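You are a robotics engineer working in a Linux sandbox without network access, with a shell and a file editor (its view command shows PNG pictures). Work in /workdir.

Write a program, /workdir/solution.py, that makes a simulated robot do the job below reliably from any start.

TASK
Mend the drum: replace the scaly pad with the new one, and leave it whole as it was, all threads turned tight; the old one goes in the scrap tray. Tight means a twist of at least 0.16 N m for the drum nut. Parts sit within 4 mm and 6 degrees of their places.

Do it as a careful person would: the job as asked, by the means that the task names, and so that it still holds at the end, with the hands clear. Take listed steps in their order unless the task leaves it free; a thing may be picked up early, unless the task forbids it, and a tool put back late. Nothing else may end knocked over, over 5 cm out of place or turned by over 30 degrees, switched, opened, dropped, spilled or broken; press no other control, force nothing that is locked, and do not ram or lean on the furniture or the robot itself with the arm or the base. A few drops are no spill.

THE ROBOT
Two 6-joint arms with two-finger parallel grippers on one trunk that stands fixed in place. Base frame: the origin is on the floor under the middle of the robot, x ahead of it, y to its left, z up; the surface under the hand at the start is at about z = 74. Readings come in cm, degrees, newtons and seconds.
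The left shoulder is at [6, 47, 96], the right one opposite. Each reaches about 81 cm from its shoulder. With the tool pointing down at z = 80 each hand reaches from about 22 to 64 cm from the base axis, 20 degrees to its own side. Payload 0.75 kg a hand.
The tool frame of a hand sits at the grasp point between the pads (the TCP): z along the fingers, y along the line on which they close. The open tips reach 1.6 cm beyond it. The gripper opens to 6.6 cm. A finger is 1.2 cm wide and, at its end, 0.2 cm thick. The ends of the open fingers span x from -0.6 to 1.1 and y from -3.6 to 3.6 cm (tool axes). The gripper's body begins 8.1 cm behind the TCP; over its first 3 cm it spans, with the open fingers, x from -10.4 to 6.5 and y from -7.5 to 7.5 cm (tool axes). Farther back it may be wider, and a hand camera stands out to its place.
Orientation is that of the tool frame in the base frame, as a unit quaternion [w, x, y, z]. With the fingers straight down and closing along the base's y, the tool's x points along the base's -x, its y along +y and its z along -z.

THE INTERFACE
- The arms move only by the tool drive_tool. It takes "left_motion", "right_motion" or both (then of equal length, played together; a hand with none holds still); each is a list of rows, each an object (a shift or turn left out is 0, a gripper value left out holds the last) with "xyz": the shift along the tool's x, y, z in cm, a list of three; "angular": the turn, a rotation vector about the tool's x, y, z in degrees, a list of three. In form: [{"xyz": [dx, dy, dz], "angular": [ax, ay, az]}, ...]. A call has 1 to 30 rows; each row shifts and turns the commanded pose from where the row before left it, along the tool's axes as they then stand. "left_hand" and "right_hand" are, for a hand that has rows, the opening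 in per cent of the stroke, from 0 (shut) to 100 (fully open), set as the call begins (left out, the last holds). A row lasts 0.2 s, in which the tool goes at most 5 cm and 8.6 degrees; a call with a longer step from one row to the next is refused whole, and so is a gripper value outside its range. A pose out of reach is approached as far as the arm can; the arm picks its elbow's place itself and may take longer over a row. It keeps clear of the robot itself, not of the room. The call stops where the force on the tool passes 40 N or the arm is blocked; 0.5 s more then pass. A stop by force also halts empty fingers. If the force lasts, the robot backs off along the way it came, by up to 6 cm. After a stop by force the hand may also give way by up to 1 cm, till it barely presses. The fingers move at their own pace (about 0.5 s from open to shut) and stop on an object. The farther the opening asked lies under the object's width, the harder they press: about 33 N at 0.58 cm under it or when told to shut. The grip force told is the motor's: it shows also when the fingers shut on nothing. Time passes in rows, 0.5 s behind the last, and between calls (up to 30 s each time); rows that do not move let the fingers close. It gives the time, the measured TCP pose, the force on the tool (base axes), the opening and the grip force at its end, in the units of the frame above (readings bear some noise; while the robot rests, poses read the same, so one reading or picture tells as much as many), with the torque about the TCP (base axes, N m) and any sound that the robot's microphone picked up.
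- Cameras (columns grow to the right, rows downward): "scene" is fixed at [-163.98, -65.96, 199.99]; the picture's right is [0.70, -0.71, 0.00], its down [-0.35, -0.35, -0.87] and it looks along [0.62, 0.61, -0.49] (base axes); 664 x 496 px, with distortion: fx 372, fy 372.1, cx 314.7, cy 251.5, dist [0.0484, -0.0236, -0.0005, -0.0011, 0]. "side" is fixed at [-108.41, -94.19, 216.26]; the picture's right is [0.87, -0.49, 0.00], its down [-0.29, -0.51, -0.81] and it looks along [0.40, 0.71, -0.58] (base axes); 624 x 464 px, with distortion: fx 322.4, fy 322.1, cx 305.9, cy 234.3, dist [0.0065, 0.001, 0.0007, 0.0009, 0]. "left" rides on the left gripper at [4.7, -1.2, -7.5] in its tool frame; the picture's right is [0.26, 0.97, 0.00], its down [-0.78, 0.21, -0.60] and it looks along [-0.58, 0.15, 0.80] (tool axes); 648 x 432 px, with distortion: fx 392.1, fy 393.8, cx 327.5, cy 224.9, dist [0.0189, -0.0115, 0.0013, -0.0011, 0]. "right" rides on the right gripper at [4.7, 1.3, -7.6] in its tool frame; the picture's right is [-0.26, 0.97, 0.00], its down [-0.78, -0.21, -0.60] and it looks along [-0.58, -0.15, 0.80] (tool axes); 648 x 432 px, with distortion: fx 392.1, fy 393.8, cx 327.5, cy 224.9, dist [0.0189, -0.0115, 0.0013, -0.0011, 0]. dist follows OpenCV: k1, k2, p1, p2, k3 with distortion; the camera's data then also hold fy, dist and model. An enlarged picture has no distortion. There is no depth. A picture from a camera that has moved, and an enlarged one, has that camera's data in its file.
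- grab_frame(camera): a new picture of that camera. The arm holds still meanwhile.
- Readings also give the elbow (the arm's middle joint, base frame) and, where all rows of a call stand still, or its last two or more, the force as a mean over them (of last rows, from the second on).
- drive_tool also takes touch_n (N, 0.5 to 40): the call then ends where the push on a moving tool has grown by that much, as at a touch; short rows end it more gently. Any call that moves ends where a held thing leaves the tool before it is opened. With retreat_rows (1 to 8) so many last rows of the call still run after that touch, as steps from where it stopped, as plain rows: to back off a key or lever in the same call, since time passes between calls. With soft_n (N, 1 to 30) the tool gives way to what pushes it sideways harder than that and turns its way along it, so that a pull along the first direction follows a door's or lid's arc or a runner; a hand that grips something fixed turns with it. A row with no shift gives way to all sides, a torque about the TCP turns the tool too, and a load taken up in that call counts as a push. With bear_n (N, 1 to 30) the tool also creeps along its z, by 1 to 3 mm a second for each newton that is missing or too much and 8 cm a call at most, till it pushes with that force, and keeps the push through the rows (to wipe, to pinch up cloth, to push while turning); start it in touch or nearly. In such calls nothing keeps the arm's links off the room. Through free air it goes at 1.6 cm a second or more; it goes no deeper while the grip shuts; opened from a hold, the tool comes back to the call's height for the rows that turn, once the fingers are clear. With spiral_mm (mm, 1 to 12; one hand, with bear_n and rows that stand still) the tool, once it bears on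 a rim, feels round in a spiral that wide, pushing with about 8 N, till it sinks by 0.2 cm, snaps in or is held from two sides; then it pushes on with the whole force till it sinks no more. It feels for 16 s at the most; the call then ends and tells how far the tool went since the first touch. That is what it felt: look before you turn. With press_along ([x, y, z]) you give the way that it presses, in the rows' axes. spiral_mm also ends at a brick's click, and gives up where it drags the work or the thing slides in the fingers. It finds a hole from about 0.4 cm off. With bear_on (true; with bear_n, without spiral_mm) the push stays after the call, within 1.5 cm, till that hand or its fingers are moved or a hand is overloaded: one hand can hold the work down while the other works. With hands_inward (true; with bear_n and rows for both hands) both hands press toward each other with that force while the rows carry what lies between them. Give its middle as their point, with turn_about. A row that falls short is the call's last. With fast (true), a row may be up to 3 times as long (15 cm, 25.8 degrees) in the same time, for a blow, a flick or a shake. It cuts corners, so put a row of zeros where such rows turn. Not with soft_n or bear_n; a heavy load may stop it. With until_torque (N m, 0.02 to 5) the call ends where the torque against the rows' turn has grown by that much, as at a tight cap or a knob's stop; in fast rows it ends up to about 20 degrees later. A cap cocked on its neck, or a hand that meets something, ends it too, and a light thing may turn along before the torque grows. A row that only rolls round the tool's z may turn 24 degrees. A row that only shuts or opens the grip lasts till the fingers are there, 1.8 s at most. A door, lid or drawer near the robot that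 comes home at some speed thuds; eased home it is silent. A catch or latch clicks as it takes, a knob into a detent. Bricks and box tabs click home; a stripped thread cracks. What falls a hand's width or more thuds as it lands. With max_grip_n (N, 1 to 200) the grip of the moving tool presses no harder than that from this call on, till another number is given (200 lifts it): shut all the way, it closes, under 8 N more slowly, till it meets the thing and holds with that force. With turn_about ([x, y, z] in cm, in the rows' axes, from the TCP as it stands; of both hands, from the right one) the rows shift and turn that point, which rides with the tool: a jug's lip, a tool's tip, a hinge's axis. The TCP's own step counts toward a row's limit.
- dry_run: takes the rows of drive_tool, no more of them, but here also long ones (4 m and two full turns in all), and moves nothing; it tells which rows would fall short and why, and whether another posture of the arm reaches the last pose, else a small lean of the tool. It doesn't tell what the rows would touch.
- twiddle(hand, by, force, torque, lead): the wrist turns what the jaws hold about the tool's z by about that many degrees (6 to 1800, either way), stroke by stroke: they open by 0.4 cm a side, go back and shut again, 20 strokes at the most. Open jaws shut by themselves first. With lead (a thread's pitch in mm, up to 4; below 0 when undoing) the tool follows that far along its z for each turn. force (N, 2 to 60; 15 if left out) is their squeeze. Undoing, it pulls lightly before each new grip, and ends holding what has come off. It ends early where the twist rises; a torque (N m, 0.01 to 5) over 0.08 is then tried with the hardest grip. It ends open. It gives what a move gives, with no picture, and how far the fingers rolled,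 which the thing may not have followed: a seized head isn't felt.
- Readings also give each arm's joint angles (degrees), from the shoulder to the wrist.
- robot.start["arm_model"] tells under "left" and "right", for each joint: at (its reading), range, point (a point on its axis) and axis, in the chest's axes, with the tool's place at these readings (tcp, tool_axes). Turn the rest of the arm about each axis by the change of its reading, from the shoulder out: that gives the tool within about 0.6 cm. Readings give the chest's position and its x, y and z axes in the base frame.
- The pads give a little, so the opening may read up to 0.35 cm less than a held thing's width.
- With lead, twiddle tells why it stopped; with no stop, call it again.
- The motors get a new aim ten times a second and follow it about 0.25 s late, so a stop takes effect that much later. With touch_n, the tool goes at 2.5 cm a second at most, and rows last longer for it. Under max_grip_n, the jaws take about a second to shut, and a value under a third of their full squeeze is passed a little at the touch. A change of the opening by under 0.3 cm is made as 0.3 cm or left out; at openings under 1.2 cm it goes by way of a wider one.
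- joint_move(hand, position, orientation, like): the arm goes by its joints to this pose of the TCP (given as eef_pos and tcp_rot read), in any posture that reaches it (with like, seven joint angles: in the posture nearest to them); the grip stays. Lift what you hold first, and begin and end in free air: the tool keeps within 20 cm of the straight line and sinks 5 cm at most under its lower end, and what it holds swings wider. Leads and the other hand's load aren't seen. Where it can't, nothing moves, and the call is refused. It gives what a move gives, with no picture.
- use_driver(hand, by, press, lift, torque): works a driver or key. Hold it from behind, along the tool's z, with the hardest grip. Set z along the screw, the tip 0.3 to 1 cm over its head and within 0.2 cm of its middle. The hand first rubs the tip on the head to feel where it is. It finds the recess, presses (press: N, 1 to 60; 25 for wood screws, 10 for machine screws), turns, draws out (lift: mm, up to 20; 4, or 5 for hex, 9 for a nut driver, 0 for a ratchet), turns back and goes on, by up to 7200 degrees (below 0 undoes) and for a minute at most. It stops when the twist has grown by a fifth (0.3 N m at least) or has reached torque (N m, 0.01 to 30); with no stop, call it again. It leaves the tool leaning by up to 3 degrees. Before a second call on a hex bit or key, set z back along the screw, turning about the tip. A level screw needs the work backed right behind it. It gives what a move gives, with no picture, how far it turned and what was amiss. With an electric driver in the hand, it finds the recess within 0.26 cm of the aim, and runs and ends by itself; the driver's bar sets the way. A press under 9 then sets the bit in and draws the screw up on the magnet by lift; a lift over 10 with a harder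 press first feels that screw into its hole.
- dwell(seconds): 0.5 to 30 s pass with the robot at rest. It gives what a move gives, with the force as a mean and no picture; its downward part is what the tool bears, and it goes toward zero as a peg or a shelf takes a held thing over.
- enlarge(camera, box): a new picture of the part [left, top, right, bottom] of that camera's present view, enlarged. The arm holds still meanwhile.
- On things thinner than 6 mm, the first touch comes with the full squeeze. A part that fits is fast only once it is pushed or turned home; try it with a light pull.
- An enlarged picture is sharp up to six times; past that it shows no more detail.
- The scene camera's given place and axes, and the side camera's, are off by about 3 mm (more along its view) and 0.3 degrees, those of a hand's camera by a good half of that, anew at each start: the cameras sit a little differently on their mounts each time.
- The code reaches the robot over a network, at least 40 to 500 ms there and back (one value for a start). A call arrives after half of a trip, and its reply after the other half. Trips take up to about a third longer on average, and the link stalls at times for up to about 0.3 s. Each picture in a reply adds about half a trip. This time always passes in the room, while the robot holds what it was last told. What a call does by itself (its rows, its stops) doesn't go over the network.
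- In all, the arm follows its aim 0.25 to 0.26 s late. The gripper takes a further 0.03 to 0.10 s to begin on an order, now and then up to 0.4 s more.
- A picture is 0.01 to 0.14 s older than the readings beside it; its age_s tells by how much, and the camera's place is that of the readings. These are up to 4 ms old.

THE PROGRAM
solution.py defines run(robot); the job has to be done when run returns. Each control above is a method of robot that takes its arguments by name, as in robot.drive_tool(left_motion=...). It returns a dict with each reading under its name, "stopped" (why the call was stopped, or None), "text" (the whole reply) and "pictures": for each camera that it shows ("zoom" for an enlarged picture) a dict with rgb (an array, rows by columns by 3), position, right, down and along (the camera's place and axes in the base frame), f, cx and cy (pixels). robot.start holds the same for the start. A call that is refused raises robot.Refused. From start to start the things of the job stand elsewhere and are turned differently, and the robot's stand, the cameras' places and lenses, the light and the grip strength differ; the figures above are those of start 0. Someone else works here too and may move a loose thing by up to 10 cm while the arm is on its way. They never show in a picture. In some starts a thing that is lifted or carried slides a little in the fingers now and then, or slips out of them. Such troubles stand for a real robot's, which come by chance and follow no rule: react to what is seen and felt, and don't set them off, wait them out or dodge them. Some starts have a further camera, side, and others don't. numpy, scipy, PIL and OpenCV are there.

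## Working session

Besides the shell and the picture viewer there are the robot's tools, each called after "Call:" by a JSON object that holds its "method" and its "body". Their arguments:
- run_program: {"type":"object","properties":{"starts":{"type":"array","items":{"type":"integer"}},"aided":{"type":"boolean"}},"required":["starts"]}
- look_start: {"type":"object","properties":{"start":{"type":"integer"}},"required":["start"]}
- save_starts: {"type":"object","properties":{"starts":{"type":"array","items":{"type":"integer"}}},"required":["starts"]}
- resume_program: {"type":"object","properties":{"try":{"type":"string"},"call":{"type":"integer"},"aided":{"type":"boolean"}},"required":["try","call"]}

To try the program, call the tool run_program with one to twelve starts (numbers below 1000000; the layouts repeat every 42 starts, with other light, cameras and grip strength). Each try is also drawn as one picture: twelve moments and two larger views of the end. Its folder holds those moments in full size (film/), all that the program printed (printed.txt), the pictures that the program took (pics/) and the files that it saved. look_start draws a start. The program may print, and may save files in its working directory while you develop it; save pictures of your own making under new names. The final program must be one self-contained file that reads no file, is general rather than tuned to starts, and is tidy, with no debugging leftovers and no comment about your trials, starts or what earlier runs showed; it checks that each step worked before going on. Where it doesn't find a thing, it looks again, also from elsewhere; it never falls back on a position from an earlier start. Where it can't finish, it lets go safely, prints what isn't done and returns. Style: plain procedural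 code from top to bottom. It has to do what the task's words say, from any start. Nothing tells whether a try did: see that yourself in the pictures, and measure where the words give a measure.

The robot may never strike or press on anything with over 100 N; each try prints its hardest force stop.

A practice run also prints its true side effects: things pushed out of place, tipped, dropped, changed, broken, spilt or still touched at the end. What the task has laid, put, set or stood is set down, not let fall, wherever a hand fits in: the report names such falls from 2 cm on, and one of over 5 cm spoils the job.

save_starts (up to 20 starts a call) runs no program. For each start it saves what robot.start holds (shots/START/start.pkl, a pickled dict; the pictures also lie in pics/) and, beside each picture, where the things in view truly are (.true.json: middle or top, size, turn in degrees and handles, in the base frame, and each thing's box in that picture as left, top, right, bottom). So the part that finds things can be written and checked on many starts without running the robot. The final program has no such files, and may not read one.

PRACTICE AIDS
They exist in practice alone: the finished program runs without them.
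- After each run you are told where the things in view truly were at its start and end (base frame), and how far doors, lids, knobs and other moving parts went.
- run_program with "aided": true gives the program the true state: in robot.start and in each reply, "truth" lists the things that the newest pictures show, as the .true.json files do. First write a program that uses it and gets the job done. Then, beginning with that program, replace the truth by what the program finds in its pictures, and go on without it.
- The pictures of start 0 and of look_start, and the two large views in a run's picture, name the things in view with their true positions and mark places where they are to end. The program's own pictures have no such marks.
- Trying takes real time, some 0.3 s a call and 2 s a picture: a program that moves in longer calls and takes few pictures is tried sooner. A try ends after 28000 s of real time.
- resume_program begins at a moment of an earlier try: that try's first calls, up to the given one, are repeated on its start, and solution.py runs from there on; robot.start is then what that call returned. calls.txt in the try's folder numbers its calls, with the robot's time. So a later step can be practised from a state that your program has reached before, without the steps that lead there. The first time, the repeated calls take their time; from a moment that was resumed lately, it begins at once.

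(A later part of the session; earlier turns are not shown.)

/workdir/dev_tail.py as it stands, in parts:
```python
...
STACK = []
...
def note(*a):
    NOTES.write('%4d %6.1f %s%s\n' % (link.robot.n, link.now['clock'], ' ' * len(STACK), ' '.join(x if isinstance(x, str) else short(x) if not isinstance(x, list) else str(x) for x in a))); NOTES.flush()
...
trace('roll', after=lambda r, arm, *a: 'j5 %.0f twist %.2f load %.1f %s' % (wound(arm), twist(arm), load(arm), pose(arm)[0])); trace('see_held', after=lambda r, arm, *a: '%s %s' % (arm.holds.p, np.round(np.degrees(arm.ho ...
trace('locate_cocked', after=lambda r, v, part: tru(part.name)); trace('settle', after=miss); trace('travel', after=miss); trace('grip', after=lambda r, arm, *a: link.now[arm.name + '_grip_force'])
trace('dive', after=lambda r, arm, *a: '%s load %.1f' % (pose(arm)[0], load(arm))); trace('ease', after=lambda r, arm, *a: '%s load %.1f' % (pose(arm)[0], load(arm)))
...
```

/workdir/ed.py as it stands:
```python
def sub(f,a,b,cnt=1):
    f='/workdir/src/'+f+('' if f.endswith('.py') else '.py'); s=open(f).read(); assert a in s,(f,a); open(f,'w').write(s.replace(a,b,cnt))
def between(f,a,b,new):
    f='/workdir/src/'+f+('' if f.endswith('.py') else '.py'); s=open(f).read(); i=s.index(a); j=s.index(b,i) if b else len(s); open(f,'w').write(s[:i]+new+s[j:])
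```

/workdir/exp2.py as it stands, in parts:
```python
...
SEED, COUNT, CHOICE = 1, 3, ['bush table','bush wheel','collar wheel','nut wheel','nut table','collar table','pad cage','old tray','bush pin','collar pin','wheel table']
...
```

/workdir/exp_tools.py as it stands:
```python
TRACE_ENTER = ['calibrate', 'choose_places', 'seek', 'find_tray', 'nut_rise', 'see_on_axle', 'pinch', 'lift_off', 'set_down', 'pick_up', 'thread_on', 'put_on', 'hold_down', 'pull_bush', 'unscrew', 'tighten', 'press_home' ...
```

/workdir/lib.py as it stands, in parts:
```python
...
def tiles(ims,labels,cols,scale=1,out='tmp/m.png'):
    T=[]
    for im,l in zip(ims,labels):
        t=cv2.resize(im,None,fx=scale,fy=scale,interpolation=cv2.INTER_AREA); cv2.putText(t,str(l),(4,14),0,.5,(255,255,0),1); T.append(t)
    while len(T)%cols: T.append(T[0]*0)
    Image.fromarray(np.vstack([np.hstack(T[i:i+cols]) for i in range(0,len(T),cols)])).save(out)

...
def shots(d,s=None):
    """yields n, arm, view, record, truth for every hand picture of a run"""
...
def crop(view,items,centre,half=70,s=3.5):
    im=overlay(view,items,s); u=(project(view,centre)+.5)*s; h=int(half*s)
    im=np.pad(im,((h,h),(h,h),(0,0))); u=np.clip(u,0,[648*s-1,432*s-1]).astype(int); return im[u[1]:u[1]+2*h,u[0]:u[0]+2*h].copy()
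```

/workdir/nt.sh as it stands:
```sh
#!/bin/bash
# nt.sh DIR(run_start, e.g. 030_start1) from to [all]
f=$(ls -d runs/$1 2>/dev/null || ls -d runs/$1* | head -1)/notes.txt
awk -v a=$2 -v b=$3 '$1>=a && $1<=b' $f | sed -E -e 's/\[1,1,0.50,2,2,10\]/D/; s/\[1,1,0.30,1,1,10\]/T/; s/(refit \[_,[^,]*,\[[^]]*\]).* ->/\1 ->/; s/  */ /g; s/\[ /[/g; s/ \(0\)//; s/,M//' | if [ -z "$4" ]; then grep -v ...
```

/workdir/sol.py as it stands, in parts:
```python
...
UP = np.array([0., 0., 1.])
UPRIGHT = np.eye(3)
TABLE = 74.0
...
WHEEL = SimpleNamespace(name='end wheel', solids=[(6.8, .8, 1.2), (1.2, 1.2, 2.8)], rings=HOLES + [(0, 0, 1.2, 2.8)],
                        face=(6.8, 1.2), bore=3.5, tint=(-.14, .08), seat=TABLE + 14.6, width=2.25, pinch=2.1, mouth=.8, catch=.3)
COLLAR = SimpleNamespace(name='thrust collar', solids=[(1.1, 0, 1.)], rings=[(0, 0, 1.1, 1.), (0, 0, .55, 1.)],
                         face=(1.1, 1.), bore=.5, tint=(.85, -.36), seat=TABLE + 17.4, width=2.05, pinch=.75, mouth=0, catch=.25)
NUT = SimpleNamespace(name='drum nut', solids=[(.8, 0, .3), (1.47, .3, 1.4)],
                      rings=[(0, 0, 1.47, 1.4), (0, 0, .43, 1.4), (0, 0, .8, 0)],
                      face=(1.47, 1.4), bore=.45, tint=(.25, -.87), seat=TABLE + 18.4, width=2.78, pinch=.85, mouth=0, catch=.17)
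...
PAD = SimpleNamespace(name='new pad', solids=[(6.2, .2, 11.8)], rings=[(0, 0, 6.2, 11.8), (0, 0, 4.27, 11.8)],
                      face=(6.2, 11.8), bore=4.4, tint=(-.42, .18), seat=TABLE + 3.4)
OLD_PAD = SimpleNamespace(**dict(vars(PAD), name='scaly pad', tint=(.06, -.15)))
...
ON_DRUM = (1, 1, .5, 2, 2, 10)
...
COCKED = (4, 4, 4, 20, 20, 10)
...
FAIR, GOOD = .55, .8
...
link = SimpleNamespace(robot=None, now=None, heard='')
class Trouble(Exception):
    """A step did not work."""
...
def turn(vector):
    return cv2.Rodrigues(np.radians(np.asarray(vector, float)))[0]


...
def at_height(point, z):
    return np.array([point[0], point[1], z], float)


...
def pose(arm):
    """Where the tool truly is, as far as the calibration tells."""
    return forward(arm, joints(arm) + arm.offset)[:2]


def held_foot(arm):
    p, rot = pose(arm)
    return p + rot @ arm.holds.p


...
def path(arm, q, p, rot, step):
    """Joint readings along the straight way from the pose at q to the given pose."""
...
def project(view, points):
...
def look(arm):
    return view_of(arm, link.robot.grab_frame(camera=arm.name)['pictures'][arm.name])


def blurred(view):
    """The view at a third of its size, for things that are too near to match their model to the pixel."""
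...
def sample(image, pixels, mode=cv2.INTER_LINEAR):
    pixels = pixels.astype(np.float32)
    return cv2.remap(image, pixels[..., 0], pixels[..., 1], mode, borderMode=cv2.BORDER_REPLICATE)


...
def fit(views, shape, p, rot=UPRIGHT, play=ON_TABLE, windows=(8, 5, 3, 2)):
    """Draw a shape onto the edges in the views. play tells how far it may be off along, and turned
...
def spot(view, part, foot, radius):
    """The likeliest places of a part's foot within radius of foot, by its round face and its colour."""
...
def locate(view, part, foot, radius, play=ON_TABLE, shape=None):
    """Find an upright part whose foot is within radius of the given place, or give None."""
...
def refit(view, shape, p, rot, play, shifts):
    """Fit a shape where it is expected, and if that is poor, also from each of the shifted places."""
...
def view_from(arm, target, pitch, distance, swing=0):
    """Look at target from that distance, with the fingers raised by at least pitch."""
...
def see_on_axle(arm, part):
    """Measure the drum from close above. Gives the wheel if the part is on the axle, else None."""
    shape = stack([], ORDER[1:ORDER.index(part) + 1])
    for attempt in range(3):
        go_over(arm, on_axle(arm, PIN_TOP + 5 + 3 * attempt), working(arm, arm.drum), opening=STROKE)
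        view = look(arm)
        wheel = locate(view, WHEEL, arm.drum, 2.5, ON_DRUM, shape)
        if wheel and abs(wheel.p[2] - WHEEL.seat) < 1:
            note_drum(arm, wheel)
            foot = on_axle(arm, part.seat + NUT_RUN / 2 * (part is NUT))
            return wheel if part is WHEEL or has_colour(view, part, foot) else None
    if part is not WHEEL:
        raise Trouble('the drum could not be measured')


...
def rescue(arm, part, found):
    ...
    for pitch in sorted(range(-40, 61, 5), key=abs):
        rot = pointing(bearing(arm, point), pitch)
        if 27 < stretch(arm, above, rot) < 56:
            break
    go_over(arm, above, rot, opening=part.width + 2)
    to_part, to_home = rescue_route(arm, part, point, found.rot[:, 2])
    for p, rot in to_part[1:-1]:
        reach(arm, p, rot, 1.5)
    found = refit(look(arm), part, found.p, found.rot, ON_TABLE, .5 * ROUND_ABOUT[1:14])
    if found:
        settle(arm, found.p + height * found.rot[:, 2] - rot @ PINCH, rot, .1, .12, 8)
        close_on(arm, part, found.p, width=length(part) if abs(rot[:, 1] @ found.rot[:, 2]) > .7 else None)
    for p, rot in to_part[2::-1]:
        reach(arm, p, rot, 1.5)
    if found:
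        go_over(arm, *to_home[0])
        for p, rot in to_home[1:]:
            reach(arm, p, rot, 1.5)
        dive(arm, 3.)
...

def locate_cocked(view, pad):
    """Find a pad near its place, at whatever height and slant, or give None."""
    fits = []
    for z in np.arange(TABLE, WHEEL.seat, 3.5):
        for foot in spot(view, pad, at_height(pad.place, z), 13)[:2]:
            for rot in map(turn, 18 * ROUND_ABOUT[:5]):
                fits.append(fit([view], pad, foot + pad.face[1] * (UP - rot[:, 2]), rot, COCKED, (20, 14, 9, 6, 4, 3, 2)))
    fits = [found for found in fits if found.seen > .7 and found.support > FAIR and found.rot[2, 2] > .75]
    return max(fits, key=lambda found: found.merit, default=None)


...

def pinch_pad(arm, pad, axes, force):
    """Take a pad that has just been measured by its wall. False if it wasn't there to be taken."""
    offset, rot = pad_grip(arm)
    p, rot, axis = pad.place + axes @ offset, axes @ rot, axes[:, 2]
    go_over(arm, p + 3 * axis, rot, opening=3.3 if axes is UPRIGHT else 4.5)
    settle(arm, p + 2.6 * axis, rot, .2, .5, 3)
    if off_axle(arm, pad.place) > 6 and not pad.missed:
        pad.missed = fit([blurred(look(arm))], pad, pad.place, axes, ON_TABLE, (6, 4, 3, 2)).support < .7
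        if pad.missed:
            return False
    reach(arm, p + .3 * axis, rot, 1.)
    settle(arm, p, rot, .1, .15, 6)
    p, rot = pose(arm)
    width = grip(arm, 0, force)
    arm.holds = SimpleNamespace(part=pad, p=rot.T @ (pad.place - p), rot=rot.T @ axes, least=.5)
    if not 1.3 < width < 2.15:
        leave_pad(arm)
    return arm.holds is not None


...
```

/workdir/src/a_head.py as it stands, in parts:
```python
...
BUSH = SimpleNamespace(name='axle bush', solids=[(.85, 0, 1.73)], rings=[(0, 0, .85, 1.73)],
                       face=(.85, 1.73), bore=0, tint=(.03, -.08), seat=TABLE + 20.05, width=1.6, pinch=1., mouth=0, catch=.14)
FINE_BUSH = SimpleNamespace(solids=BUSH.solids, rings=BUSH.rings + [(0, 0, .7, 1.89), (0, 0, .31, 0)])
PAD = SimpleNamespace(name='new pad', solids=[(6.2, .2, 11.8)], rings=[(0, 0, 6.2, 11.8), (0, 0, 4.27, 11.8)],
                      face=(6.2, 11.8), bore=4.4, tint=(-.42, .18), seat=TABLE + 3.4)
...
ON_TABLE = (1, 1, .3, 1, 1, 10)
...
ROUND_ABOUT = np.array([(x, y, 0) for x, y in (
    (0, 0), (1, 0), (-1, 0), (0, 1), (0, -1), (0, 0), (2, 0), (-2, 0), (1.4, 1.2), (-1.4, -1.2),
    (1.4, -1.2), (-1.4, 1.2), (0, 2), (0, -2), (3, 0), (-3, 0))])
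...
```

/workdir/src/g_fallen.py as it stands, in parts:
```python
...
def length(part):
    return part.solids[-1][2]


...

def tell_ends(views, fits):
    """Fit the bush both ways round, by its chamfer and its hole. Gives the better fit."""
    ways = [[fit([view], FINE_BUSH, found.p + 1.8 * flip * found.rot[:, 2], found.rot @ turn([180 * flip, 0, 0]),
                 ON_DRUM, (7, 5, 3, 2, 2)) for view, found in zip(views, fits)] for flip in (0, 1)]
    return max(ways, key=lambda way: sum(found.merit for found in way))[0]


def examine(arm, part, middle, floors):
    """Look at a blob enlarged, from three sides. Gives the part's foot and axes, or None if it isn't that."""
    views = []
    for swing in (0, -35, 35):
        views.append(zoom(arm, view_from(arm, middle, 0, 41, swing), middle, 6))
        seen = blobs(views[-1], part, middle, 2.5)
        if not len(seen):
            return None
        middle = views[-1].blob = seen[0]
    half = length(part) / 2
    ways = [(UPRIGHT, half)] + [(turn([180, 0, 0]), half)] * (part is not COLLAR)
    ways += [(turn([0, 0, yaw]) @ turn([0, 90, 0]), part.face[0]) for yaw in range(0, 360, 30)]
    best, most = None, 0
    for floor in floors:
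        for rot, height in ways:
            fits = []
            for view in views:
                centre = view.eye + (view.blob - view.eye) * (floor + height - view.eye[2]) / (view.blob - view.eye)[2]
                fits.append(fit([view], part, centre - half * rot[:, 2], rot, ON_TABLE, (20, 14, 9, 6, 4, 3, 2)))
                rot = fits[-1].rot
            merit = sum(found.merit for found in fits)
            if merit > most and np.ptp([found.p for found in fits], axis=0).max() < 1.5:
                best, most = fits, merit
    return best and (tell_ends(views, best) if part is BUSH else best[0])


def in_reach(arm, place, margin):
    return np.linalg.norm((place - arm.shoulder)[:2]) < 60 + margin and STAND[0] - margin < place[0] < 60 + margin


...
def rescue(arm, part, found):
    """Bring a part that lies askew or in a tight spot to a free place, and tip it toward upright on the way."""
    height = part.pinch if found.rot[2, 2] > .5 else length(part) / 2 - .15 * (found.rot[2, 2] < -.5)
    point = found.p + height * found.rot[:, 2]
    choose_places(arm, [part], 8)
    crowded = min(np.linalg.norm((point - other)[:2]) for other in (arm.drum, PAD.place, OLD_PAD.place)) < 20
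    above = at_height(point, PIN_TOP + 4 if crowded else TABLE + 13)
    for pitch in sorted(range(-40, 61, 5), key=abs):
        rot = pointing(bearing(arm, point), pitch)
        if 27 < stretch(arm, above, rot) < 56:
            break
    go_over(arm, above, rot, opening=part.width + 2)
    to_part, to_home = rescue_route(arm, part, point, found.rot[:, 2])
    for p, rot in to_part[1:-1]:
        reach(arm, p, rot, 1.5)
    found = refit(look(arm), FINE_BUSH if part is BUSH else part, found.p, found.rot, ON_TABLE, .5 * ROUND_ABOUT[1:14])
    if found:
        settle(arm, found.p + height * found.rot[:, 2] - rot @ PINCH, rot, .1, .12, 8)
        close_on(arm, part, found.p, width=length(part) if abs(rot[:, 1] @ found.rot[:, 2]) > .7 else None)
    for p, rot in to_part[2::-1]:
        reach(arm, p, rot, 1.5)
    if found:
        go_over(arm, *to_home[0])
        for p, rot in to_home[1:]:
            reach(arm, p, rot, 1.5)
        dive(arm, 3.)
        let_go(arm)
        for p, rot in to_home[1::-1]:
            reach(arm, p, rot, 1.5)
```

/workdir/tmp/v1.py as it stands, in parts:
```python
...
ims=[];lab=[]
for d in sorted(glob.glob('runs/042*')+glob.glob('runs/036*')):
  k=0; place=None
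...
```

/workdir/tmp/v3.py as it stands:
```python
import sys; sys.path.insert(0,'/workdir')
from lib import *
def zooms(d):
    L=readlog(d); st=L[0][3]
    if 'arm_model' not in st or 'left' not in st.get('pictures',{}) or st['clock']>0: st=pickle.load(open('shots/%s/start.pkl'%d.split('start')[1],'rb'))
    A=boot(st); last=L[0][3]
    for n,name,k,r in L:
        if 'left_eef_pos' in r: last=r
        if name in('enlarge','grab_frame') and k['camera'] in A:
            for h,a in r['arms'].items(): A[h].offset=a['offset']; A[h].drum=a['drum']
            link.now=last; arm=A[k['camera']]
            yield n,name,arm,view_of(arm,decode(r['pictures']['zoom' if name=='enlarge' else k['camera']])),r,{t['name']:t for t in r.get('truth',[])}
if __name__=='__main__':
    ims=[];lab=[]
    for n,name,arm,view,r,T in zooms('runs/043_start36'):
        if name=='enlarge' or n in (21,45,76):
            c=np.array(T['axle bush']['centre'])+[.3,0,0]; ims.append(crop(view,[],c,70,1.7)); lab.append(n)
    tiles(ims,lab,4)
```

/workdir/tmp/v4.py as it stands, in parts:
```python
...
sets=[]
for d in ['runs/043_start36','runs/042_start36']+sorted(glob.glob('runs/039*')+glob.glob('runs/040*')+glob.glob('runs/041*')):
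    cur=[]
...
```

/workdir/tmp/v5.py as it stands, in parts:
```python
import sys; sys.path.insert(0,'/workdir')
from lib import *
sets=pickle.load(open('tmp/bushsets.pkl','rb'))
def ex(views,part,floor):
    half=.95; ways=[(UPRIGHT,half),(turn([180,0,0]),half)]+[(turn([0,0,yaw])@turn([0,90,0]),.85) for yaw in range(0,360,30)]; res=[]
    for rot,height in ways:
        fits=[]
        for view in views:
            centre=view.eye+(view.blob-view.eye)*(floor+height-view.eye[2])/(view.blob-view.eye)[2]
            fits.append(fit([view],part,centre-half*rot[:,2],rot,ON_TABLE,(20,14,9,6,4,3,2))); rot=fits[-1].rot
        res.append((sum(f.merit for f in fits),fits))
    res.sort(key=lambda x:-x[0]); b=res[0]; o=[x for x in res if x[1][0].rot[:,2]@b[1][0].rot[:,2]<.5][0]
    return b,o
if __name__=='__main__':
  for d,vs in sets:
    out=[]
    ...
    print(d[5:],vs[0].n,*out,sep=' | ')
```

```bash
cd /workdir && cat > tmp/v7.py <<'E'
import sys; sys.path.insert(0,'/workdir'); sys.path.insert(0,'/workdir/tmp')
from lib import *
from v5 import ex,sets
def dent(view,found):
    axis=found.rot[:,2]; ray=view.eye-found.p; facing=axis@ray/np.linalg.norm(ray)
    end=found.p+1.73*axis*(facing>0)
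    shade=np.log(cv2.GaussianBlur(view.image.mean(2),(0,0),1.5)+4)*2
    size=int(.4*view.focal[0]/np.linalg.norm(ray))*2+1
    dips=cv2.morphologyEx(shade,cv2.MORPH_BLACKHAT,cv2.getStructuringElement(cv2.MORPH_ELLIPSE,(size,size)))
    u=project(view,end); r=size/4
    pts=u+np.array([(x,y) for x in np.linspace(-r,r,7) for y in np.linspace(-r,r,7)])
    return round(facing,2), round(float(sample(dips,pts[None]).max()),2)
for d,vs in sets:
    b,o=ex(vs,BUSH,vs[0].t['foot_top_z'][0]+.1); fits=b[1]
    print(d[5:],vs[0].n,fits[0].rot[:,2].round(1),[tuple(map(float,dent(v,f))) for v,f in zip(vs,fits)])
E
python3 tmp/v7.py
```

```text
043_start36 6 [-0.8 -0.6 -0. ] [(0.25, 0.5), (0.05, 0.31), (0.41, 1.02)]
043_start36 30 [-0.8 -0.5 -0. ] [(0.27, 0.57), (0.05, 0.28), (0.41, 1.07)]
043_start36 61 [ 0.8  0.6 -0. ] [(-0.16, 0.25), (0.1, 0.33), (-0.37, 0.2)]
043_start36 108 [-0.  0.  1.] [(0.91, 0.02), (0.91, 0.02), (0.91, 0.02)]
042_start36 668 [0.8 0.6 0. ] [(-0.24, 0.68), (0.04, 0.17), (-0.35, 1.12)]
042_start36 686 [-0.8 -0.6 -0. ] [(0.25, 0.59), (0.05, 0.3), (0.42, 0.31)]
042_start36 704 [-0.8 -0.6 -0. ] [(0.25, 0.5), (0.05, 0.3), (0.41, 1.1)]
042_start36 722 [-0.8 -0.5 -0. ] [(0.29, 0.55), (0.05, 0.27), (0.41, 1.13)]
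040_start0 89 [-0. -0.  1.] [(0.87, 0.01), (0.81, 0.02), (0.87, 0.01)]
040_start0 114 [-0. -0.  1.] [(0.87, 0.02), (0.81, 0.01), (0.87, 0.02)]
040_start0 139 [-0. -0.  1.] [(0.87, 0.02), (0.81, 0.01), (0.87, 0.02)]
040_start33 87 [ 0.1 -1.   0. ] [(0.35, 0.73), (0.1, 0.17), (0.59, 1.05)]
040_start33 110 [ 0.1 -1.   0. ] [(0.35, 0.77), (0.05, 0.18), (0.6, 0.91)]
040_start33 133 [ 0.1 -1.   0. ] [(0.35, 0.75), (0.06, 0.18), (0.6, 0.96)]
040_start34 80 [-0. -0.  1.] [(0.87, 0.01), (0.79, 0.0), (0.84, 0.0)]
040_start34 105 [-0. -0.  1.] [(0.87, 0.0), (0.78, 0.0), (0.84, 0.0)]
```

```bash
cd /workdir && python3 - <<'E'
from ed import *
between('g_fallen',"def tell_ends(","def examine(",'''def right_way_round(views, fits):
    """The bush is a cap. Turn the first fit end for end if the dark hole doesn't show at its foot."""
    holes, facings = [0], []
    for view, found in zip(views, fits):
        ray = view.eye - found.p
        facings.append(found.rot[:, 2] @ ray / np.linalg.norm(ray))
        size = 2 * int(.4 * view.focal[0] / np.linalg.norm(ray)) + 1
        shade = 2 * np.log(cv2.GaussianBlur(view.image.mean(2), (0, 0), 1.5) + 4)
        dips = cv2.morphologyEx(shade, cv2.MORPH_BLACKHAT, cv2.getStructuringElement(cv2.MORPH_ELLIPSE, (size, size)))
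        end = project(view, found.p + length(BUSH) * found.rot[:, 2] * (facings[-1] > 0))
        holes.append((abs(facings[-1]) > .2) * sample(dips, end + size / 12 * ROUND_ABOUT[None, :, :2]).max())
    found = fits[0]
    if (max(holes) > .5) == (max(facings, key=abs) > 0):
        found.p, found.rot = found.p + length(BUSH) * found.rot[:, 2], found.rot @ turn([180, 0, 0])
    return found


''')
sub('g_fallen',"tell_ends(views, best)","right_way_round(views, best)")
sub('g_fallen',"FINE_BUSH if part is BUSH else part","part")
sub('a_head',"FINE_BUSH = SimpleNamespace(solids=BUSH.solids, rings=BUSH.rings + [(0, 0, .7, 1.89), (0, 0, .31, 0)])\n","")
E
cat > tmp/v7.py <<'E'
import sys; sys.path.insert(0,'/workdir'); sys.path.insert(0,'/workdir/tmp')
from lib import *
from v5 import ex,sets
for d,vs in sets:
    b,o=ex(vs,BUSH,vs[0].t['foot_top_z'][0]+.1); print(d[5:],vs[0].n,right_way_round(vs,b[1]).rot[:,2].round(1),end=' ; ')
print()
from v3 import zooms
rng=np.random.default_rng(0)
for n,name,arm,view,r,T in zooms('runs/043_start36'):
    if n in (21,45,76):
        c=np.array(T['axle bush']['centre'])+[.3,0,0]; yaw=33.5 if n<50 else 220
        for nm,v,sh in (('plain',view,BUSH),('blur',blurred(view),BUSH),('long',view,SimpleNamespace(solids=[(.85,0,1.85)],rings=[]))):
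            out=[]
            for i in range(6):
                rot=turn([0,0,yaw+rng.normal()*2])@turn([0,90,0]); f=refit(v,sh,c-.87*rot[:,2]+rng.normal(size=3)*[.35,.35,.2],rot,ON_TABLE,.5*ROUND_ABOUT[1:14]); out.append(f and '%s %.2f'%((f.p+.87*f.rot[:,2]-c).round(1),f.support))
            print(n,nm,*out)
E
python3 tmp/v7.py
```

```text
043_start36 6 [0.8 0.6 0. ] ; 043_start36 30 [0.8 0.5 0. ] ; 043_start36 61 [-0.8 -0.6  0. ] ; 043_start36 108 [-0.  0.  1.] ; 042_start36 668 [0.8 0.6 0. ] ; 042_start36 686 [0.8 0.6 0. ] ; 042_start36 704 [0.8 0.6 0. ] ; 042_start36 722 [0.8 0.5 0. ] ; 040_start0 89 [-0. -0.  1.] ; 040_start0 114 [-0. -0.  1.] ; 040_start0 139 [-0. -0.  1.] ; 040_start33 87 [-0.1  1.  -0. ] ; 040_start33 110 [-0.1  1.  -0. ] ; 040_start33 133 [-0.1  1.  -0. ] ; 040_start34 80 [-0. -0.  1.] ; 040_start34 105 [-0. -0.  1.] ; 
21 plain [-0.1 -0.2  0.1] 0.58 [ 0. -0.  0.] 0.62 None [-0.1 -0.1  0.1] 0.79 None None
21 blur [-0.1 -0.1 -0.1] 0.78 [-0.1 -0.1  0. ] 0.74 [-0.1 -0.1  0.1] 0.74 [ 0.1 -0.1  0.5] 0.74 [-0.1 -0.1  0.2] 0.74 [ 0.1 -0.1  0.6] 0.70
21 long None None None [-0.3 -0.2 -0. ] 0.59 [-0.1 -0.1  0. ] 0.82 None
45 plain [-0.1  0.1  0. ] 0.56 [-0.1 -0.   0.1] 0.94 [-0.1 -0.   0.1] 0.94 [-0.1  0.1  0.1] 0.56 [-0.1 -0.   0.9] 0.67 [-0.1 -0.   0.1] 0.94
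45 blur [-0.  -0.1 -0.2] 0.85 [-0.  -0.1 -0.2] 0.85 [-0.1 -0.1  0.1] 0.95 [-0.1 -0.1 -0. ] 0.90 [-0.1 -0.1 -0.1] 0.90 [-0.1 -0.1  0.2] 0.85
45 long [-0.1 -0.1 -0.7] 0.80 [-0.1 -0.1 -0.6] 0.80 [ 0.  -0.2  0.2] 0.69 [-0.1 -0.   0.1] 0.87 [-0.2 -0.1  0.1] 0.72 [-0.1 -0.  -0.6] 0.57
76 plain [-0.1  0.3  0.1] 0.66 [ 0.3 -0.2  0. ] 0.61 [-0.1  0.   0. ] 0.57 [-0.   0.1  0. ] 0.84 [-0.1  0.3  0.1] 0.66 [0.  0.1 0. ] 0.84
76 blur [-0.   0.1  0. ] 0.85 [-0.   0.1  0. ] 0.85 [ 0.2 -0.2 -0. ] 0.80 [-0.   0.1  0. ] 0.85 [-0.   0.1  0.2] 0.80 [-0.   0.1 -0.1] 0.80
76 long [0.  0.1 0.1] 0.83 [ 0.3 -0.1 -0.5] 0.58 None [0.  0.1 0.1] 0.83 [0.  0.1 0.1] 0.83 [0.3 0.4 0. ] 0.56
```

```bash
cd /workdir && python3 - <<'E'
from ed import *
sub('g_fallen',"""    found = refit(look(arm), part, found.p, found.rot, ON_TABLE, .5 * ROUND_ABOUT[1:14])
    if found:
""","""    view = look(arm)
    found = refit(blurred(view), part, found.p, found.rot, ON_TABLE, .5 * ROUND_ABOUT[1:14])
    if found:
        found = refit(view, part, found.p, found.rot, ON_TABLE, []) or found
""")
between('i_pads',"def locate_cocked(","def pinch_pad(",'''def locate_cocked(view, pad, place):
    """Find a pad near a place, at whatever height and slant, or give None."""
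    fits = []
    for z in np.arange(TABLE, WHEEL.seat, 3.5):
        for foot in spot(view, pad, at_height(place, z), 13)[:2]:
            for rot in map(turn, 18 * ROUND_ABOUT[:5]):
                fits.append(fit([view], pad, foot + pad.face[1] * (UP - rot[:, 2]), rot, COCKED, (20, 14, 9, 6, 4, 3, 2)))
    fits = [found for found in fits if found.seen > .7 and found.support > FAIR and found.rot[2, 2] > .75]
    return max(fits, key=lambda found: found.merit, default=None)


def find_pad(arm, pad):
    """Search ever farther round the place where a pad was last."""
    for shift in ROUND_ABOUT[[0, 3, 4, 1, 2, 0, 8, 9, 10, 11, 12, 13]]:
        place = at_height(pad.place + 10 * shift, min(pad.place[2], PAD.seat))
        if in_reach(arm, place, 5):
            view = view_from(arm, place + pad.face[1] * UP, 0, 36)
            found = locate(view, pad, place, 13, ON_DRUM)
            if not found or found.support < GOOD or found.seen < .55:
                found = locate_cocked(view, pad, place)
            if found:
                return found
    raise Trouble('the %s was not found' % pad.name)


def see_pad(arm, pad):
    """Measure a pad from nearly straight above. Gives its axes."""
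    for _ in range(4):
        found = find_pad(arm, pad)
        moved, pad.place = np.linalg.norm(found.p - pad.place), found.p
        pad.missed &= moved < 1
        if moved < 2:
            break
    return UPRIGHT if found.rot[2, 2] > .997 else turn(np.degrees(np.cross(UP, found.rot[:, 2])))


''')
E
sed -n '/^def in_reach/,/^$/p' src/g_fallen.py
sed -i "s/trace('locate_cocked', after=lambda r, v, part: /trace('locate_cocked', after=lambda r, v, part, *a: /" dev_tail.py
cat > inj2.py <<'E'
PLAN = []
_drive = drive
def drive(arm, rows, opening=None, **options):
    if not hasattr(link, 'rng'):
        link.rng = np.random.default_rng(int(link.robot.start['pictures']['scene']['rgb'].sum()) + SEED)
        PLAN.extend(link.rng.choice(CHOICE, COUNT, replace=False))
    for name in PLAN:
        part, phase = {'old': (OLD_PAD, 'stand_pad'), 'new': (PAD, 'slip_on'), 'bush': (BUSH, 'thread_on'), 'nut': (NUT, 'thread_on'), 'collar': (COLLAR, 'thread_on'), 'wheel': (WHEEL, 'thread_on'),
                       'bush1': (BUSH, 'set_down'), 'nut1': (NUT, 'set_down'), 'collar1': (COLLAR, 'set_down'), 'wheel1': (WHEEL, 'set_down')}[name]
        if arm.holds and arm.holds.part is part and phase in STACK and len(rows) > 7 and held_foot(arm)[2] > 95 and abs(pose(arm)[1][2] @ rows[3]['xyz']) < 1:
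            PLAN.remove(name); k = int(link.rng.integers(1, len(rows) - 1)); M, H = arm.name + '_motion', arm.name + '_hand'
            link.robot.drive_tool(**{M: rows[:k]}); link.robot.drive_tool(**{M: rows[k:k + 3], H: 55.})
            link.now = link.robot.drive_tool(**{M: [{}] * 4, H: 0., 'max_grip_n': 200})
            t = link.robot.truth.get(part.name, {})
            print('INJECT', name, '%d/%d' % (k, len(rows)), 'call', link.robot.n, t.get('centre'), t.get('tilt')); note('INJECT', name)
            rows = [{}]
            break
    return _drive(arm, rows, opening, **options)
E
(cat exp_tools.py; echo "SEED, COUNT, CHOICE = 1, 2, ['old','new']"; cat inj2.py) > exp2.py; ./mk.sh exp2.py; python3 -m pyflakes sol.py
```

```text
def in_reach(arm, place, margin):
    return np.linalg.norm((place - arm.shoulder)[:2]) < 60 + margin and STAND[0] - margin < place[0] < 60 + margin
python3.13: No module named pyflakes
```

Call:
{"method": "run_program", "body": {"starts": [26,35,39,38,33,37,36,10], "aided": true}}

```text
start 26: the program ran to its end; ended at 536 s after 370 calls; force stops 0; side effects: dr pad old was dropped, not set down; picture: runs/044_start26/film.png
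truly, at the start (base frame, cm): new pad middle [46.8, 26.1, 81.2], turned 96.0 degrees; end wheel middle [46.5, 9.0, 90.0], turned -90.0 degrees; drum nut middle [46.5, 9.0, 93.1], turned -90.0 degrees; scaly pad middle [46.5, 9.0, 83.4], turned -90.0 degrees; scrap top [46.0, -17.5, 75.6], turned -90.0 degrees; drum cage middle [46.5, 9.0, 85.5], turned -90.0 degrees; drum kit board middle [42.0, 9.0, 75.5], turned -90.0 degrees; scrap tray middle [46.0, -17.5, 76.9], turned -90.0 degrees
truly, at the end (base frame, cm): new pad middle [46.8, 26.1, 81.2], turned 96.0 degrees; end wheel middle [46.8, 62.8, 75.4], turned -23.0 degrees; scaly pad middle [44.0, -15.2, 81.7], turned -82.0 degrees; scrap tray middle [46.0, -17.5, 76.9], turned -90.0 degrees; drum cage middle [46.5, 9.0, 85.5], turned -92.0 degrees; drum kit board middle [42.0, 9.0, 75.5], turned -90.0 degrees
INJECT old 12/14 call 316 [44.1, -15.2, 81.7] 90
Mishap: the scaly pad slipped out of the fingers
Mishap: the scrap tray was not found
Mishap: the scrap tray was not found
Mishap: the scrap tray was not found
Mishap: the scrap tray was not found
Stopped, as the scrap tray was not found.
Not done: put the scaly pad into the tray; fit the new pad; put back the end wheel; put back the thrust collar; put back the drum nut; tighten the drum nut; put back the axle bush
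calls 370 clock 536.1 cpu 9

start 35: the program ran to its end; ended at 742 s after 407 calls; force stops 0; side effects: dr pad old was dropped, not set down; picture: runs/044_start35/film.png
truly, at the start (base frame, cm): new pad middle [33.9, 37.5, 81.2], turned 37.0 degrees; end wheel middle [36.5, 9.0, 90.0], turned -90.0 degrees; thrust collar middle [36.5, 9.0, 91.9], turned -90.0 degrees; drum nut middle [36.5, 9.0, 93.1], turned -90.0 degrees; scaly pad middle [36.5, 9.0, 83.4], turned -90.0 degrees; scrap top [36.0, -17.5, 75.6], turned -90.0 degrees; drum cage middle [36.5, 9.0, 85.5], turned -90.0 degrees; scrap tray middle [36.0, -17.5, 76.9], turned -90.0 degrees; drum kit board middle [32.0, 9.0, 75.5], turned -90.0 degrees
truly, at the end (base frame, cm): new pad middle [33.9, 37.5, 81.2], turned 37.0 degrees; end wheel middle [48.2, 62.8, 75.4], turned -13.0 degrees; scaly pad middle [35.6, -22.1, 83.4], turned -72.0 degrees; scrap top [36.0, -17.5, 75.6], turned -90.0 degrees; drum cage middle [36.5, 9.0, 85.5], turned -90.0 degrees; drum kit board middle [32.0, 9.0, 75.5], turned -90.0 degrees
INJECT old 12/14 call 273 [35.6, -22.1, 83.4] 68
Mishap: the scaly pad slipped out of the fingers
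Mishap: the scaly pad was not found
Mishap: the scaly pad was not found
Mishap: the scaly pad was not found
Mishap: the scaly pad was not found
Stopped, as the scaly pad was not found.
Not done: put the scaly pad into the tray; fit the new pad; put back the end wheel; put back the thrust collar; put back the drum nut; tighten the drum nut; put back the axle bush
calls 407 clock 742.1 cpu 53

start 39: the program ran to its end; ended at 683 s after 447 calls; force stops 0; side effects: none; picture: runs/044_start39/film.png
truly, at the start (base frame, cm): new pad middle [37.9, 23.4, 81.2], turned 66.0 degrees; end wheel middle [36.5, 4.0, 90.0], turned -90.0 degrees; thrust collar middle [36.5, 4.0, 91.9], turned -90.0 degrees; drum nut middle [36.5, 4.0, 93.1], turned -90.0 degrees; axle bush middle [36.5, 4.0, 95.0], turned -90.0 degrees; scaly pad middle [36.5, 4.0, 83.4], turned -90.0 degrees; scrap top [36.0, -22.5, 75.6], turned -90.0 degrees; drum cage middle [36.5, 4.0, 85.5], turned -90.0 degrees; drum kit board middle [32.0, 4.0, 75.5], turned -90.0 degrees; scrap tray middle [36.0, -22.5, 76.9], turned -90.0 degrees
truly, at the end (base frame, cm): new pad middle [39.8, 25.5, 81.3], turned -13.0 degrees; end wheel middle [48.4, 56.3, 75.4], turned -19.0 degrees; thrust collar middle [37.2, 49.2, 74.5], turned -27.0 degrees; drum nut middle [35.9, 59.1, 74.7], turned 91.0 degrees; scaly pad middle [36.3, -22.7, 81.6], turned -91.0 degrees; scrap top [36.0, -22.5, 75.6], turned -90.0 degrees; drum leaflet middle [59.3, -30.4, 87.3], turned -90.0 degrees; scrap tray middle [36.0, -22.5, 76.9], turned -90.0 degrees; drum cage middle [36.5, 4.0, 85.5], turned -90.0 degrees
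INJECT old 5/14 call 299 [37.8, -8.1, 83.2] 27
Mishap: the scaly pad slipped out of the fingers
INJECT new 5/10 call 353 [39.8, 25.5, 81.3] 90
Mishap: the new pad slipped out of the fingers
Mishap: the new pad was not found
Mishap: the new pad was not found
Mishap: the new pad was not found
Mishap: the new pad was not found
Stopped, as the new pad was not found.
Not done: fit the new pad; put back the end wheel; put back the thrust collar; put back the drum nut; tighten the drum nut; put back the axle bush
calls 447 clock 683.2 cpu 34

start 38: the program ran to its end; ended at 768 s after 552 calls; force stops 0; side effects: dr pad old was dropped, not set down; picture: runs/044_start38/film.png
truly, at the start (base frame, cm): new pad middle [36.5, 14.0, 81.2], turned -132.0 degrees; end wheel middle [36.5, -6.0, 90.0], turned -90.0 degrees; drum nut middle [36.5, -6.0, 93.1], turned -90.0 degrees; axle bush middle [36.5, -6.0, 95.0], turned -90.0 degrees; scaly pad middle [36.5, -6.0, 83.4], turned -90.0 degrees; scrap top [36.0, -32.5, 75.6], turned -90.0 degrees; drum cage middle [36.5, -6.0, 85.5], turned -90.0 degrees; scrap tray middle [36.0, -32.5, 76.9], turned -90.0 degrees; drum kit board middle [32.0, -6.0, 75.5], turned -90.0 degrees; drum leaflet middle [68.3, -33.5, 87.3], turned -104.0 degrees
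truly, at the end (base frame, cm): new pad middle [35.6, -32.5, 81.6], turned -133.0 degrees; end wheel middle [46.5, -60.2, 75.4], turned -159.0 degrees; thrust collar middle [37.0, -50.9, 74.5], turned -150.0 degrees; drum nut middle [33.5, -64.3, 74.7], turned -55.0 degrees; axle bush middle [33.5, -57.2, 74.9], turned -162.0 degrees; scaly pad middle [56.0, -14.0, 80.1], turned 167.0 degrees; scrap top [36.0, -32.5, 75.6], turned -90.0 degrees; scrap tray middle [36.0, -32.5, 76.9], turned -90.0 degrees; drum cage middle [36.4, -6.1, 85.5], turned -90.0 degrees; drum kit board middle [32.0, -6.0, 75.5], turned -90.0 degrees; drum leaflet middle [68.3, -33.5, 87.3], turned -104.0 degrees
INJECT old 7/14 call 293 [57.1, -14.3, 80.2] 90
Mishap: the scaly pad slipped out of the fingers
Mishap: the scaly pad was not found
Mishap: the scaly pad was not found
Mishap: the right arm could not get to [ 41.  11. 112.]
Mishap: the new pad was not found
Mishap: the new pad was not found
Mishap: the new pad was not found
Mishap: the new pad was not found
Mishap: the new pad was not found
Stopped, as the new pad was not found.
Not done: fit the new pad; put back the end wheel; put back the thrust collar; put back the drum nut; tighten the drum nut; put back the axle bush
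calls 552 clock 767.5 cpu 98

start 33: the program ran to its end; ended at 1181 s after 765 calls; force stops 2, the hardest at 46 N; side effects: none; picture: runs/044_start33/film.png
truly, at the start (base frame, cm): new pad middle [36.3, 15.1, 81.2], turned 105.0 degrees; end wheel middle [36.5, -6.0, 90.0], turned -90.0 degrees; thrust collar middle [36.5, -6.0, 91.9], turned -90.0 degrees; drum nut middle [36.5, -6.0, 93.1], turned -90.0 degrees; axle bush middle [36.5, -6.0, 95.0], turned -90.0 degrees; scaly pad middle [36.5, -6.0, 83.4], turned -90.0 degrees; scrap top [36.0, -32.5, 75.6], turned -90.0 degrees; drum cage middle [36.5, -6.0, 85.5], turned -90.0 degrees; drum kit board middle [32.0, -6.0, 75.5], turned -90.0 degrees; scrap tray middle [36.0, -32.5, 76.9], turned -90.0 degrees
truly, at the end (base frame, cm): new pad middle [36.5, -6.2, 83.4], turned 106.0 degrees; end wheel middle [36.5, -6.0, 90.0], turned -94.0 degrees; drum nut middle [36.5, -6.0, 93.1], turned 38.0 degrees; scaly pad middle [36.1, -32.8, 81.6], turned -97.0 degrees; scrap top [36.0, -32.5, 75.6], turned -90.0 degrees; scrap tray middle [36.0, -32.5, 76.9], turned -90.0 degrees; drum leaflet middle [66.4, -29.9, 87.3], turned -80.0 degrees; drum cage middle [36.5, -6.0, 85.5], turned -92.0 degrees
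Mishap: the right arm was stopped on its way to [ 39. -11.  86.]
Mishap: the right arm was stopped on its way to [42. -7. 85.]
INJECT old 6/14 call 326 [38.4, -17.4, 83.0] 21
Mishap: the scaly pad slipped out of the fingers
INJECT new 1/11 call 382 [37.2, 12.2, 81.2] 0
Mishap: the new pad slipped out of the fingers
The drum is mended.
calls 765 clock 1180.9 cpu 27

start 37: the program ran to its end; ended at 543 s after 395 calls; force stops 0; side effects: dr pad old was dropped, not set down; picture: runs/044_start37/film.png
truly, at the start (base frame, cm): new pad middle [51.4, 28.7, 81.2], turned -165.0 degrees; end wheel middle [41.5, 4.0, 90.0], turned -90.0 degrees; drum nut middle [41.5, 4.0, 93.1], turned -90.0 degrees; axle bush middle [41.5, 4.0, 95.0], turned -90.0 degrees; scaly pad middle [41.5, 4.0, 83.4], turned -90.0 degrees; scrap top [41.0, -22.5, 75.6], turned -90.0 degrees; drum cage middle [41.5, 4.0, 85.5], turned -90.0 degrees; drum kit board middle [37.0, 4.0, 75.5], turned -90.0 degrees; scrap tray middle [41.0, -22.5, 76.9], turned -90.0 degrees
truly, at the end (base frame, cm): new pad middle [51.4, 28.7, 81.2], turned -165.0 degrees; end wheel middle [49.2, 55.1, 75.4], turned -27.0 degrees; drum nut middle [35.6, 60.5, 74.7], turned 94.0 degrees; axle bush middle [34.2, 53.7, 74.9], turned -27.0 degrees; scaly pad middle [41.3, -9.0, 83.4], turned -72.0 degrees; scrap top [41.0, -22.5, 75.6], turned -90.0 degrees; scrap tray middle [41.0, -22.5, 76.9], turned -90.0 degrees
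INJECT old 4/14 call 293 [41.3, -9.0, 83.4] 58
Mishap: the scaly pad slipped out of the fingers
Mishap: the scaly pad was not found
Mishap: the scaly pad was not found
Mishap: the scaly pad was not found
Mishap: the scaly pad was not found
Stopped, as the scaly pad was not found.
Not done: put the scaly pad into the tray; fit the new pad; put back the end wheel; put back the thrust collar; put back the drum nut; tighten the drum nut; put back the axle bush
calls 395 clock 543.0 cpu 51

start 36: the program ran to its end; ended at 537 s after 401 calls; force stops 0; side effects: dr pad old was dropped, not set down; picture: runs/044_start36/film.png
truly, at the start (base frame, cm): new pad middle [37.0, 29.6, 81.2], turned 82.0 degrees; end wheel middle [36.5, -1.0, 90.0], turned -90.0 degrees; drum nut middle [36.5, -1.0, 93.1], turned -90.0 degrees; scaly pad middle [36.5, -1.0, 83.4], turned -90.0 degrees; scrap top [36.0, -27.5, 75.6], turned -90.0 degrees; drum cage middle [36.5, -1.0, 85.5], turned -90.0 degrees; drum kit board middle [32.0, -1.0, 75.5], turned -90.0 degrees; scrap tray middle [36.0, -27.5, 76.9], turned -90.0 degrees
truly, at the end (base frame, cm): new pad middle [37.0, 29.6, 81.2], turned 82.0 degrees; end wheel middle [46.9, -55.1, 75.4], turned -160.0 degrees; thrust collar middle [35.2, -60.1, 74.5], turned 168.0 degrees; drum nut middle [36.2, -46.4, 74.7], turned -22.0 degrees; axle bush middle [33.6, -52.7, 74.9], turned -158.0 degrees; scaly pad middle [35.2, -30.1, 83.1], turned -58.0 degrees; scrap top [36.0, -27.5, 75.6], turned -90.0 degrees; scrap tray middle [36.0, -27.5, 76.9], turned -90.0 degrees
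Mishap: the drum nut slipped out of the fingers
INJECT old 10/14 call 325 [35.2, -30.1, 83.1] 73
Mishap: the scaly pad slipped out of the fingers
Mishap: the scaly pad was not found
Mishap: the scrap tray was not found
Mishap: the scrap tray was not found
Mishap: the scrap tray was not found
Stopped, as the scrap tray was not found.
Not done: put the scaly pad into the tray; fit the new pad; put back the end wheel; put back the thrust collar; put back the drum nut; tighten the drum nut; put back the axle bush
calls 401 clock 537.2 cpu 25

start 10: the program ran to its end; ended at 507 s after 342 calls; force stops 0; side effects: dr pad old was dropped, not set down; picture: runs/044_start10/film.png
truly, at the start (base frame, cm): new pad middle [38.6, 21.9, 81.2], turned 40.0 degrees; end wheel middle [41.5, 4.0, 90.0], turned -90.0 degrees; scaly pad middle [41.5, 4.0, 83.4], turned -90.0 degrees; scrap top [41.0, -22.5, 75.6], turned -90.0 degrees; drum cage middle [41.5, 4.0, 85.5], turned -90.0 degrees; drum kit board middle [37.0, 4.0, 75.5], turned -90.0 degrees; scrap tray middle [41.0, -22.5, 76.9], turned -90.0 degrees
truly, at the end (base frame, cm): new pad middle [38.6, 21.9, 81.2], turned 40.0 degrees; end wheel middle [49.9, 55.4, 75.4], turned -24.0 degrees; axle bush middle [36.1, 55.0, 74.9], turned -26.0 degrees; scaly pad middle [45.0, -8.9, 83.3], turned -70.0 degrees; scrap top [41.0, -22.5, 75.6], turned -90.0 degrees; drum leaflet middle [65.5, -29.4, 87.3], turned -87.0 degrees; drum cage middle [41.5, 4.0, 85.5], turned -90.0 degrees; scrap tray middle [41.0, -22.5, 76.9], turned -90.0 degrees; drum kit board middle [37.0, 4.0, 75.5], turned -90.0 degrees
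INJECT old 8/14 call 278 [45.0, -8.9, 83.3] 28
Mishap: the scaly pad slipped out of the fingers
Mishap: the right arm could not get to [ 61.  -8. 104.]
Mishap: the right arm could not get to [ 62.  -8. 103.]
Mishap: the right arm could not get to [ 62.  -8. 102.]
Mishap: the right arm could not get to [ 60.  -8. 104.]
Stopped, as the right arm could not get to [ 60.  -8. 104.].
Not done: put the scaly pad into the tray; fit the new pad; put back the end wheel; put back the thrust collar; put back the drum nut; tighten the drum nut; put back the axle bush
calls 342 clock 506.6 cpu 29
```

```bash
cd /workdir && grep -n "> scrap_pad" runs/044_start33/notes.txt | head -1; ./nt.sh 044_start33 270 325 | grep -v "> slide\|slide ->\| ease " | head -40
```

```text
310: 261  424.5 > scrap_pad [right]
 270 438.2 locate [_,scaly pad,[39. 3.58 71.01],13,D] -> None scaly pad [36.5, -6.0, 83.4] t0
 270 438.2 locate_cocked [_,scaly pad,[39. 3.58 71.01]] -> None scaly pad [36.5, -6.0, 83.4] t0
 272 441.9 locate [_,scaly pad,[39. -16.42 71.01],13,D] -> None scaly pad [36.5, -6.0, 83.4] t0
 272 441.9 locate_cocked [_,scaly pad,[39. -16.42 71.01]] -> <[36.73 -7.19 75.6 ] t[9.8 12.9] seen 0.70 sup 0.56> scaly pad [36.5, -6.0, 83.4] t0
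 274 445.3 locate [_,scaly pad,[36.73 -7.19 75.6 ],13,D] -> <[37.39 -5.97 77.19] t[-0.9 -0. ] seen 1.00 sup 0.77> scaly pad [36.5, -6.0, 83.4] t0
 274 445.3 locate_cocked [_,scaly pad,[36.73 -7.19 75.6 ]] -> <[37.15 -5.99 77.3 ] t[0.1 -0.1] seen 1.00 sup 0.86> scaly pad [36.5, -6.0, 83.4] t0
 276 447.8 locate [_,scaly pad,[37.15 -5.99 77.3 ],13,D] -> None scaly pad [36.5, -6.0, 83.4] t0
 276 447.8 locate_cocked [_,scaly pad,[37.15 -5.99 77.3 ]] -> <[39.25 -8.31 72.9 ] t[-17.2 6.3] seen 1.00 sup 0.56> scaly pad [36.5, -6.0, 83.4] t0
 276 447.8 see_pad -> M (12) 
 280 456.7 settle [right,[38.24 -10.33 88.49],0.20,0.50,3] -> False (3) miss [0.13 0.43 1.01] [1.1 -1. 0.1]
 281 456.7 !! ['stopped in row 4 (right hand): the force on the tool passed its limit at 44 N (the readings are from after the stop); the commanded pose is now the measur
 281 458.4 travel [right,[38.92 -10.58 86.31],1.00] -> False (1) miss [-0.08 0.91 2.95] [2.8 -1.5 -0. ]
 281 458.4 x pinch_pad Trouble('the right arm was stopped on its way to [39. -11. 86.]')
 281 458.4 x scrap_pad Trouble('the right arm was stopped on its way to [39. -11. 86.]')
 283 462.3 free_hand -> None (2) 
 285 465.1 find_tray -> [37.14 -32.4 75.6 ] (2) 
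 287 467.9 locate [_,scaly pad,[39.25 -8.31 72.9 ],13,D] -> None scaly pad [36.5, -5.9, 83.4] t0
 287 467.9 locate_cocked [_,scaly pad,[39.25 -8.31 72.9 ]] -> <[37.08 -5.94 77.34] t[0.1 -0.1] seen 1.00 sup 0.88> scaly pad [36.5, -5.9, 83.4] t0
 289 470.5 locate [_,scaly pad,[37.08 -5.94 77.34],13,D] -> None scaly pad [36.5, -5.9, 83.4] t0
 289 470.5 locate_cocked [_,scaly pad,[37.08 -5.94 77.34]] -> <[41.1 -5.03 73.62] t[-27.6 -9. ] seen 1.00 sup 0.60> scaly pad [36.5, -5.9, 83.4] t0
 291 472.8 locate [_,scaly pad,[41.1 -5.03 73.62],13,D] -> None scaly pad [36.5, -5.9, 83.4] t0
 291 472.8 locate_cocked [_,scaly pad,[41.1 -5.03 73.62]] -> <[37.21 -5.91 77.42] t[-0.1 -0. ] seen 1.00 sup 0.87> scaly pad [36.5, -5.9, 83.4] t0
 293 475.4 locate [_,scaly pad,[37.21 -5.91 77.4 ],13,D] -> None scaly pad [36.5, -5.9, 83.4] t0
 293 475.4 locate_cocked [_,scaly pad,[37.21 -5.91 77.4 ]] -> <[41.99 -4.8 69.2 ] t[-13.7 5.7] seen 1.00 sup 0.59> scaly pad [36.5, -5.9, 83.4] t0
 293 475.4 see_pad -> M (8) 
 295 479.1 !! ['stopped in row 6 (right hand): the force on the tool passed its limit at 46 N (the readings are from after the stop); the commanded pose is now the measur
 295 481.1 travel [right,[41.81 -6.93 85.19],3.00] -> False (1) miss [1.14 1.45 10.02] [6.9 -4.6 -0.5]
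 295 481.1 x pinch_pad Trouble('the right arm was stopped on its way to [42. -7. 85.]')
 295 481.1 x scrap_pad Trouble('the right arm was stopped on its way to [42. -7. 85.]')
 297 484.4 free_hand -> None (2) 
 299 487.6 find_tray -> [37.14 -32.4 75.6 ] (2) 
 301 490.6 locate [_,scaly pad,[41.99 -4.8 69.2 ],13,D] -> <[40.2 -3.38 67.47] t[0.7 3. ] seen 1.00 sup 0.59> scaly pad [36.6, -5.9, 83.4] t0
 301 490.6 locate_cocked [_,scaly pad,[41.99 -4.8 69.2 ]] -> <[36.58 -6. 77.56] t[2.9 0. ] seen 0.96 sup 0.74> scaly pad [36.6, -5.9, 83.4] t0
 303 493.8 locate [_,scaly pad,[36.58 -6. 77.4 ],13,D] -> <[37.39 -5.74 77.39] t[-0.1 -0.2] seen 1.00 sup 0.87> scaly pad [36.6, -5.9, 83.4] t0
 303 493.8 see_pad -> M (4) 
 313 509.0 settle [right,[40.99 -9.44 89.67],0.10,0.15,6] -> False (6) miss [0. -0.06 -0.16] [-0.2 0.2 -0.1]
 314 511.5 pinch_pad -> True (11) 
 323 526.7 raise_pad -> None (9) 
 325 526.7 !! ['heard: thud']
```

```bash
cd /workdir && cat > tmp/padset.py <<'E'
import sys; sys.path.insert(0,'/workdir')
from lib import *
out=[]
for d in sorted(glob.glob('runs/044*')+glob.glob('runs/042*')+glob.glob('runs/040*')+glob.glob('runs/039*')):
    seen={}
    try:
      for n,arm,view,r,T in shots(d):
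        W=r['where']
        if 'see_pad' not in W: continue
        nm='scaly pad' if 'scrap_pad' in W else 'new pad'
        t=T.get(nm)
        if not t: continue
        c=np.array(t['centre']); u=project(view,c)
        if abs(u-[324,170]).max()>110: continue
        key=(nm,tuple((c/2).round()),t['tilt']//10); seen[key]=seen.get(key,0)+1
        if seen[key]<=(3 if t['tilt']>5 or '044_start33' in d else 1):
            view.image=view.image.astype(np.float16); out.append((d[5:],n,view,t,arm.drum))
    except Exception as e: print(d,repr(e))
pickle.dump(out,open('tmp/padset.pkl','wb')); print(len(out), sum(o[3]['tilt']>5 for o in out))
ims=[];lab=[];k=set()
for d,n,v,t,dr in out:
    if (t['tilt']>5 or d=='044_start33') and (d,t['name'],t['tilt']//10) not in k and d[:3] in('044','042'):
        k.add((d,t['name'],t['tilt']//10)); v.image=v.image.astype(np.float32); ims.append(crop(v,[],np.array(t['centre']),140,1.1)); lab.append('%s %d t%d'%(d[-2:],n,t['tilt']))
tiles(ims[:15],lab,5)
E
python3 tmp/padset.py
```

```text
113 25
```

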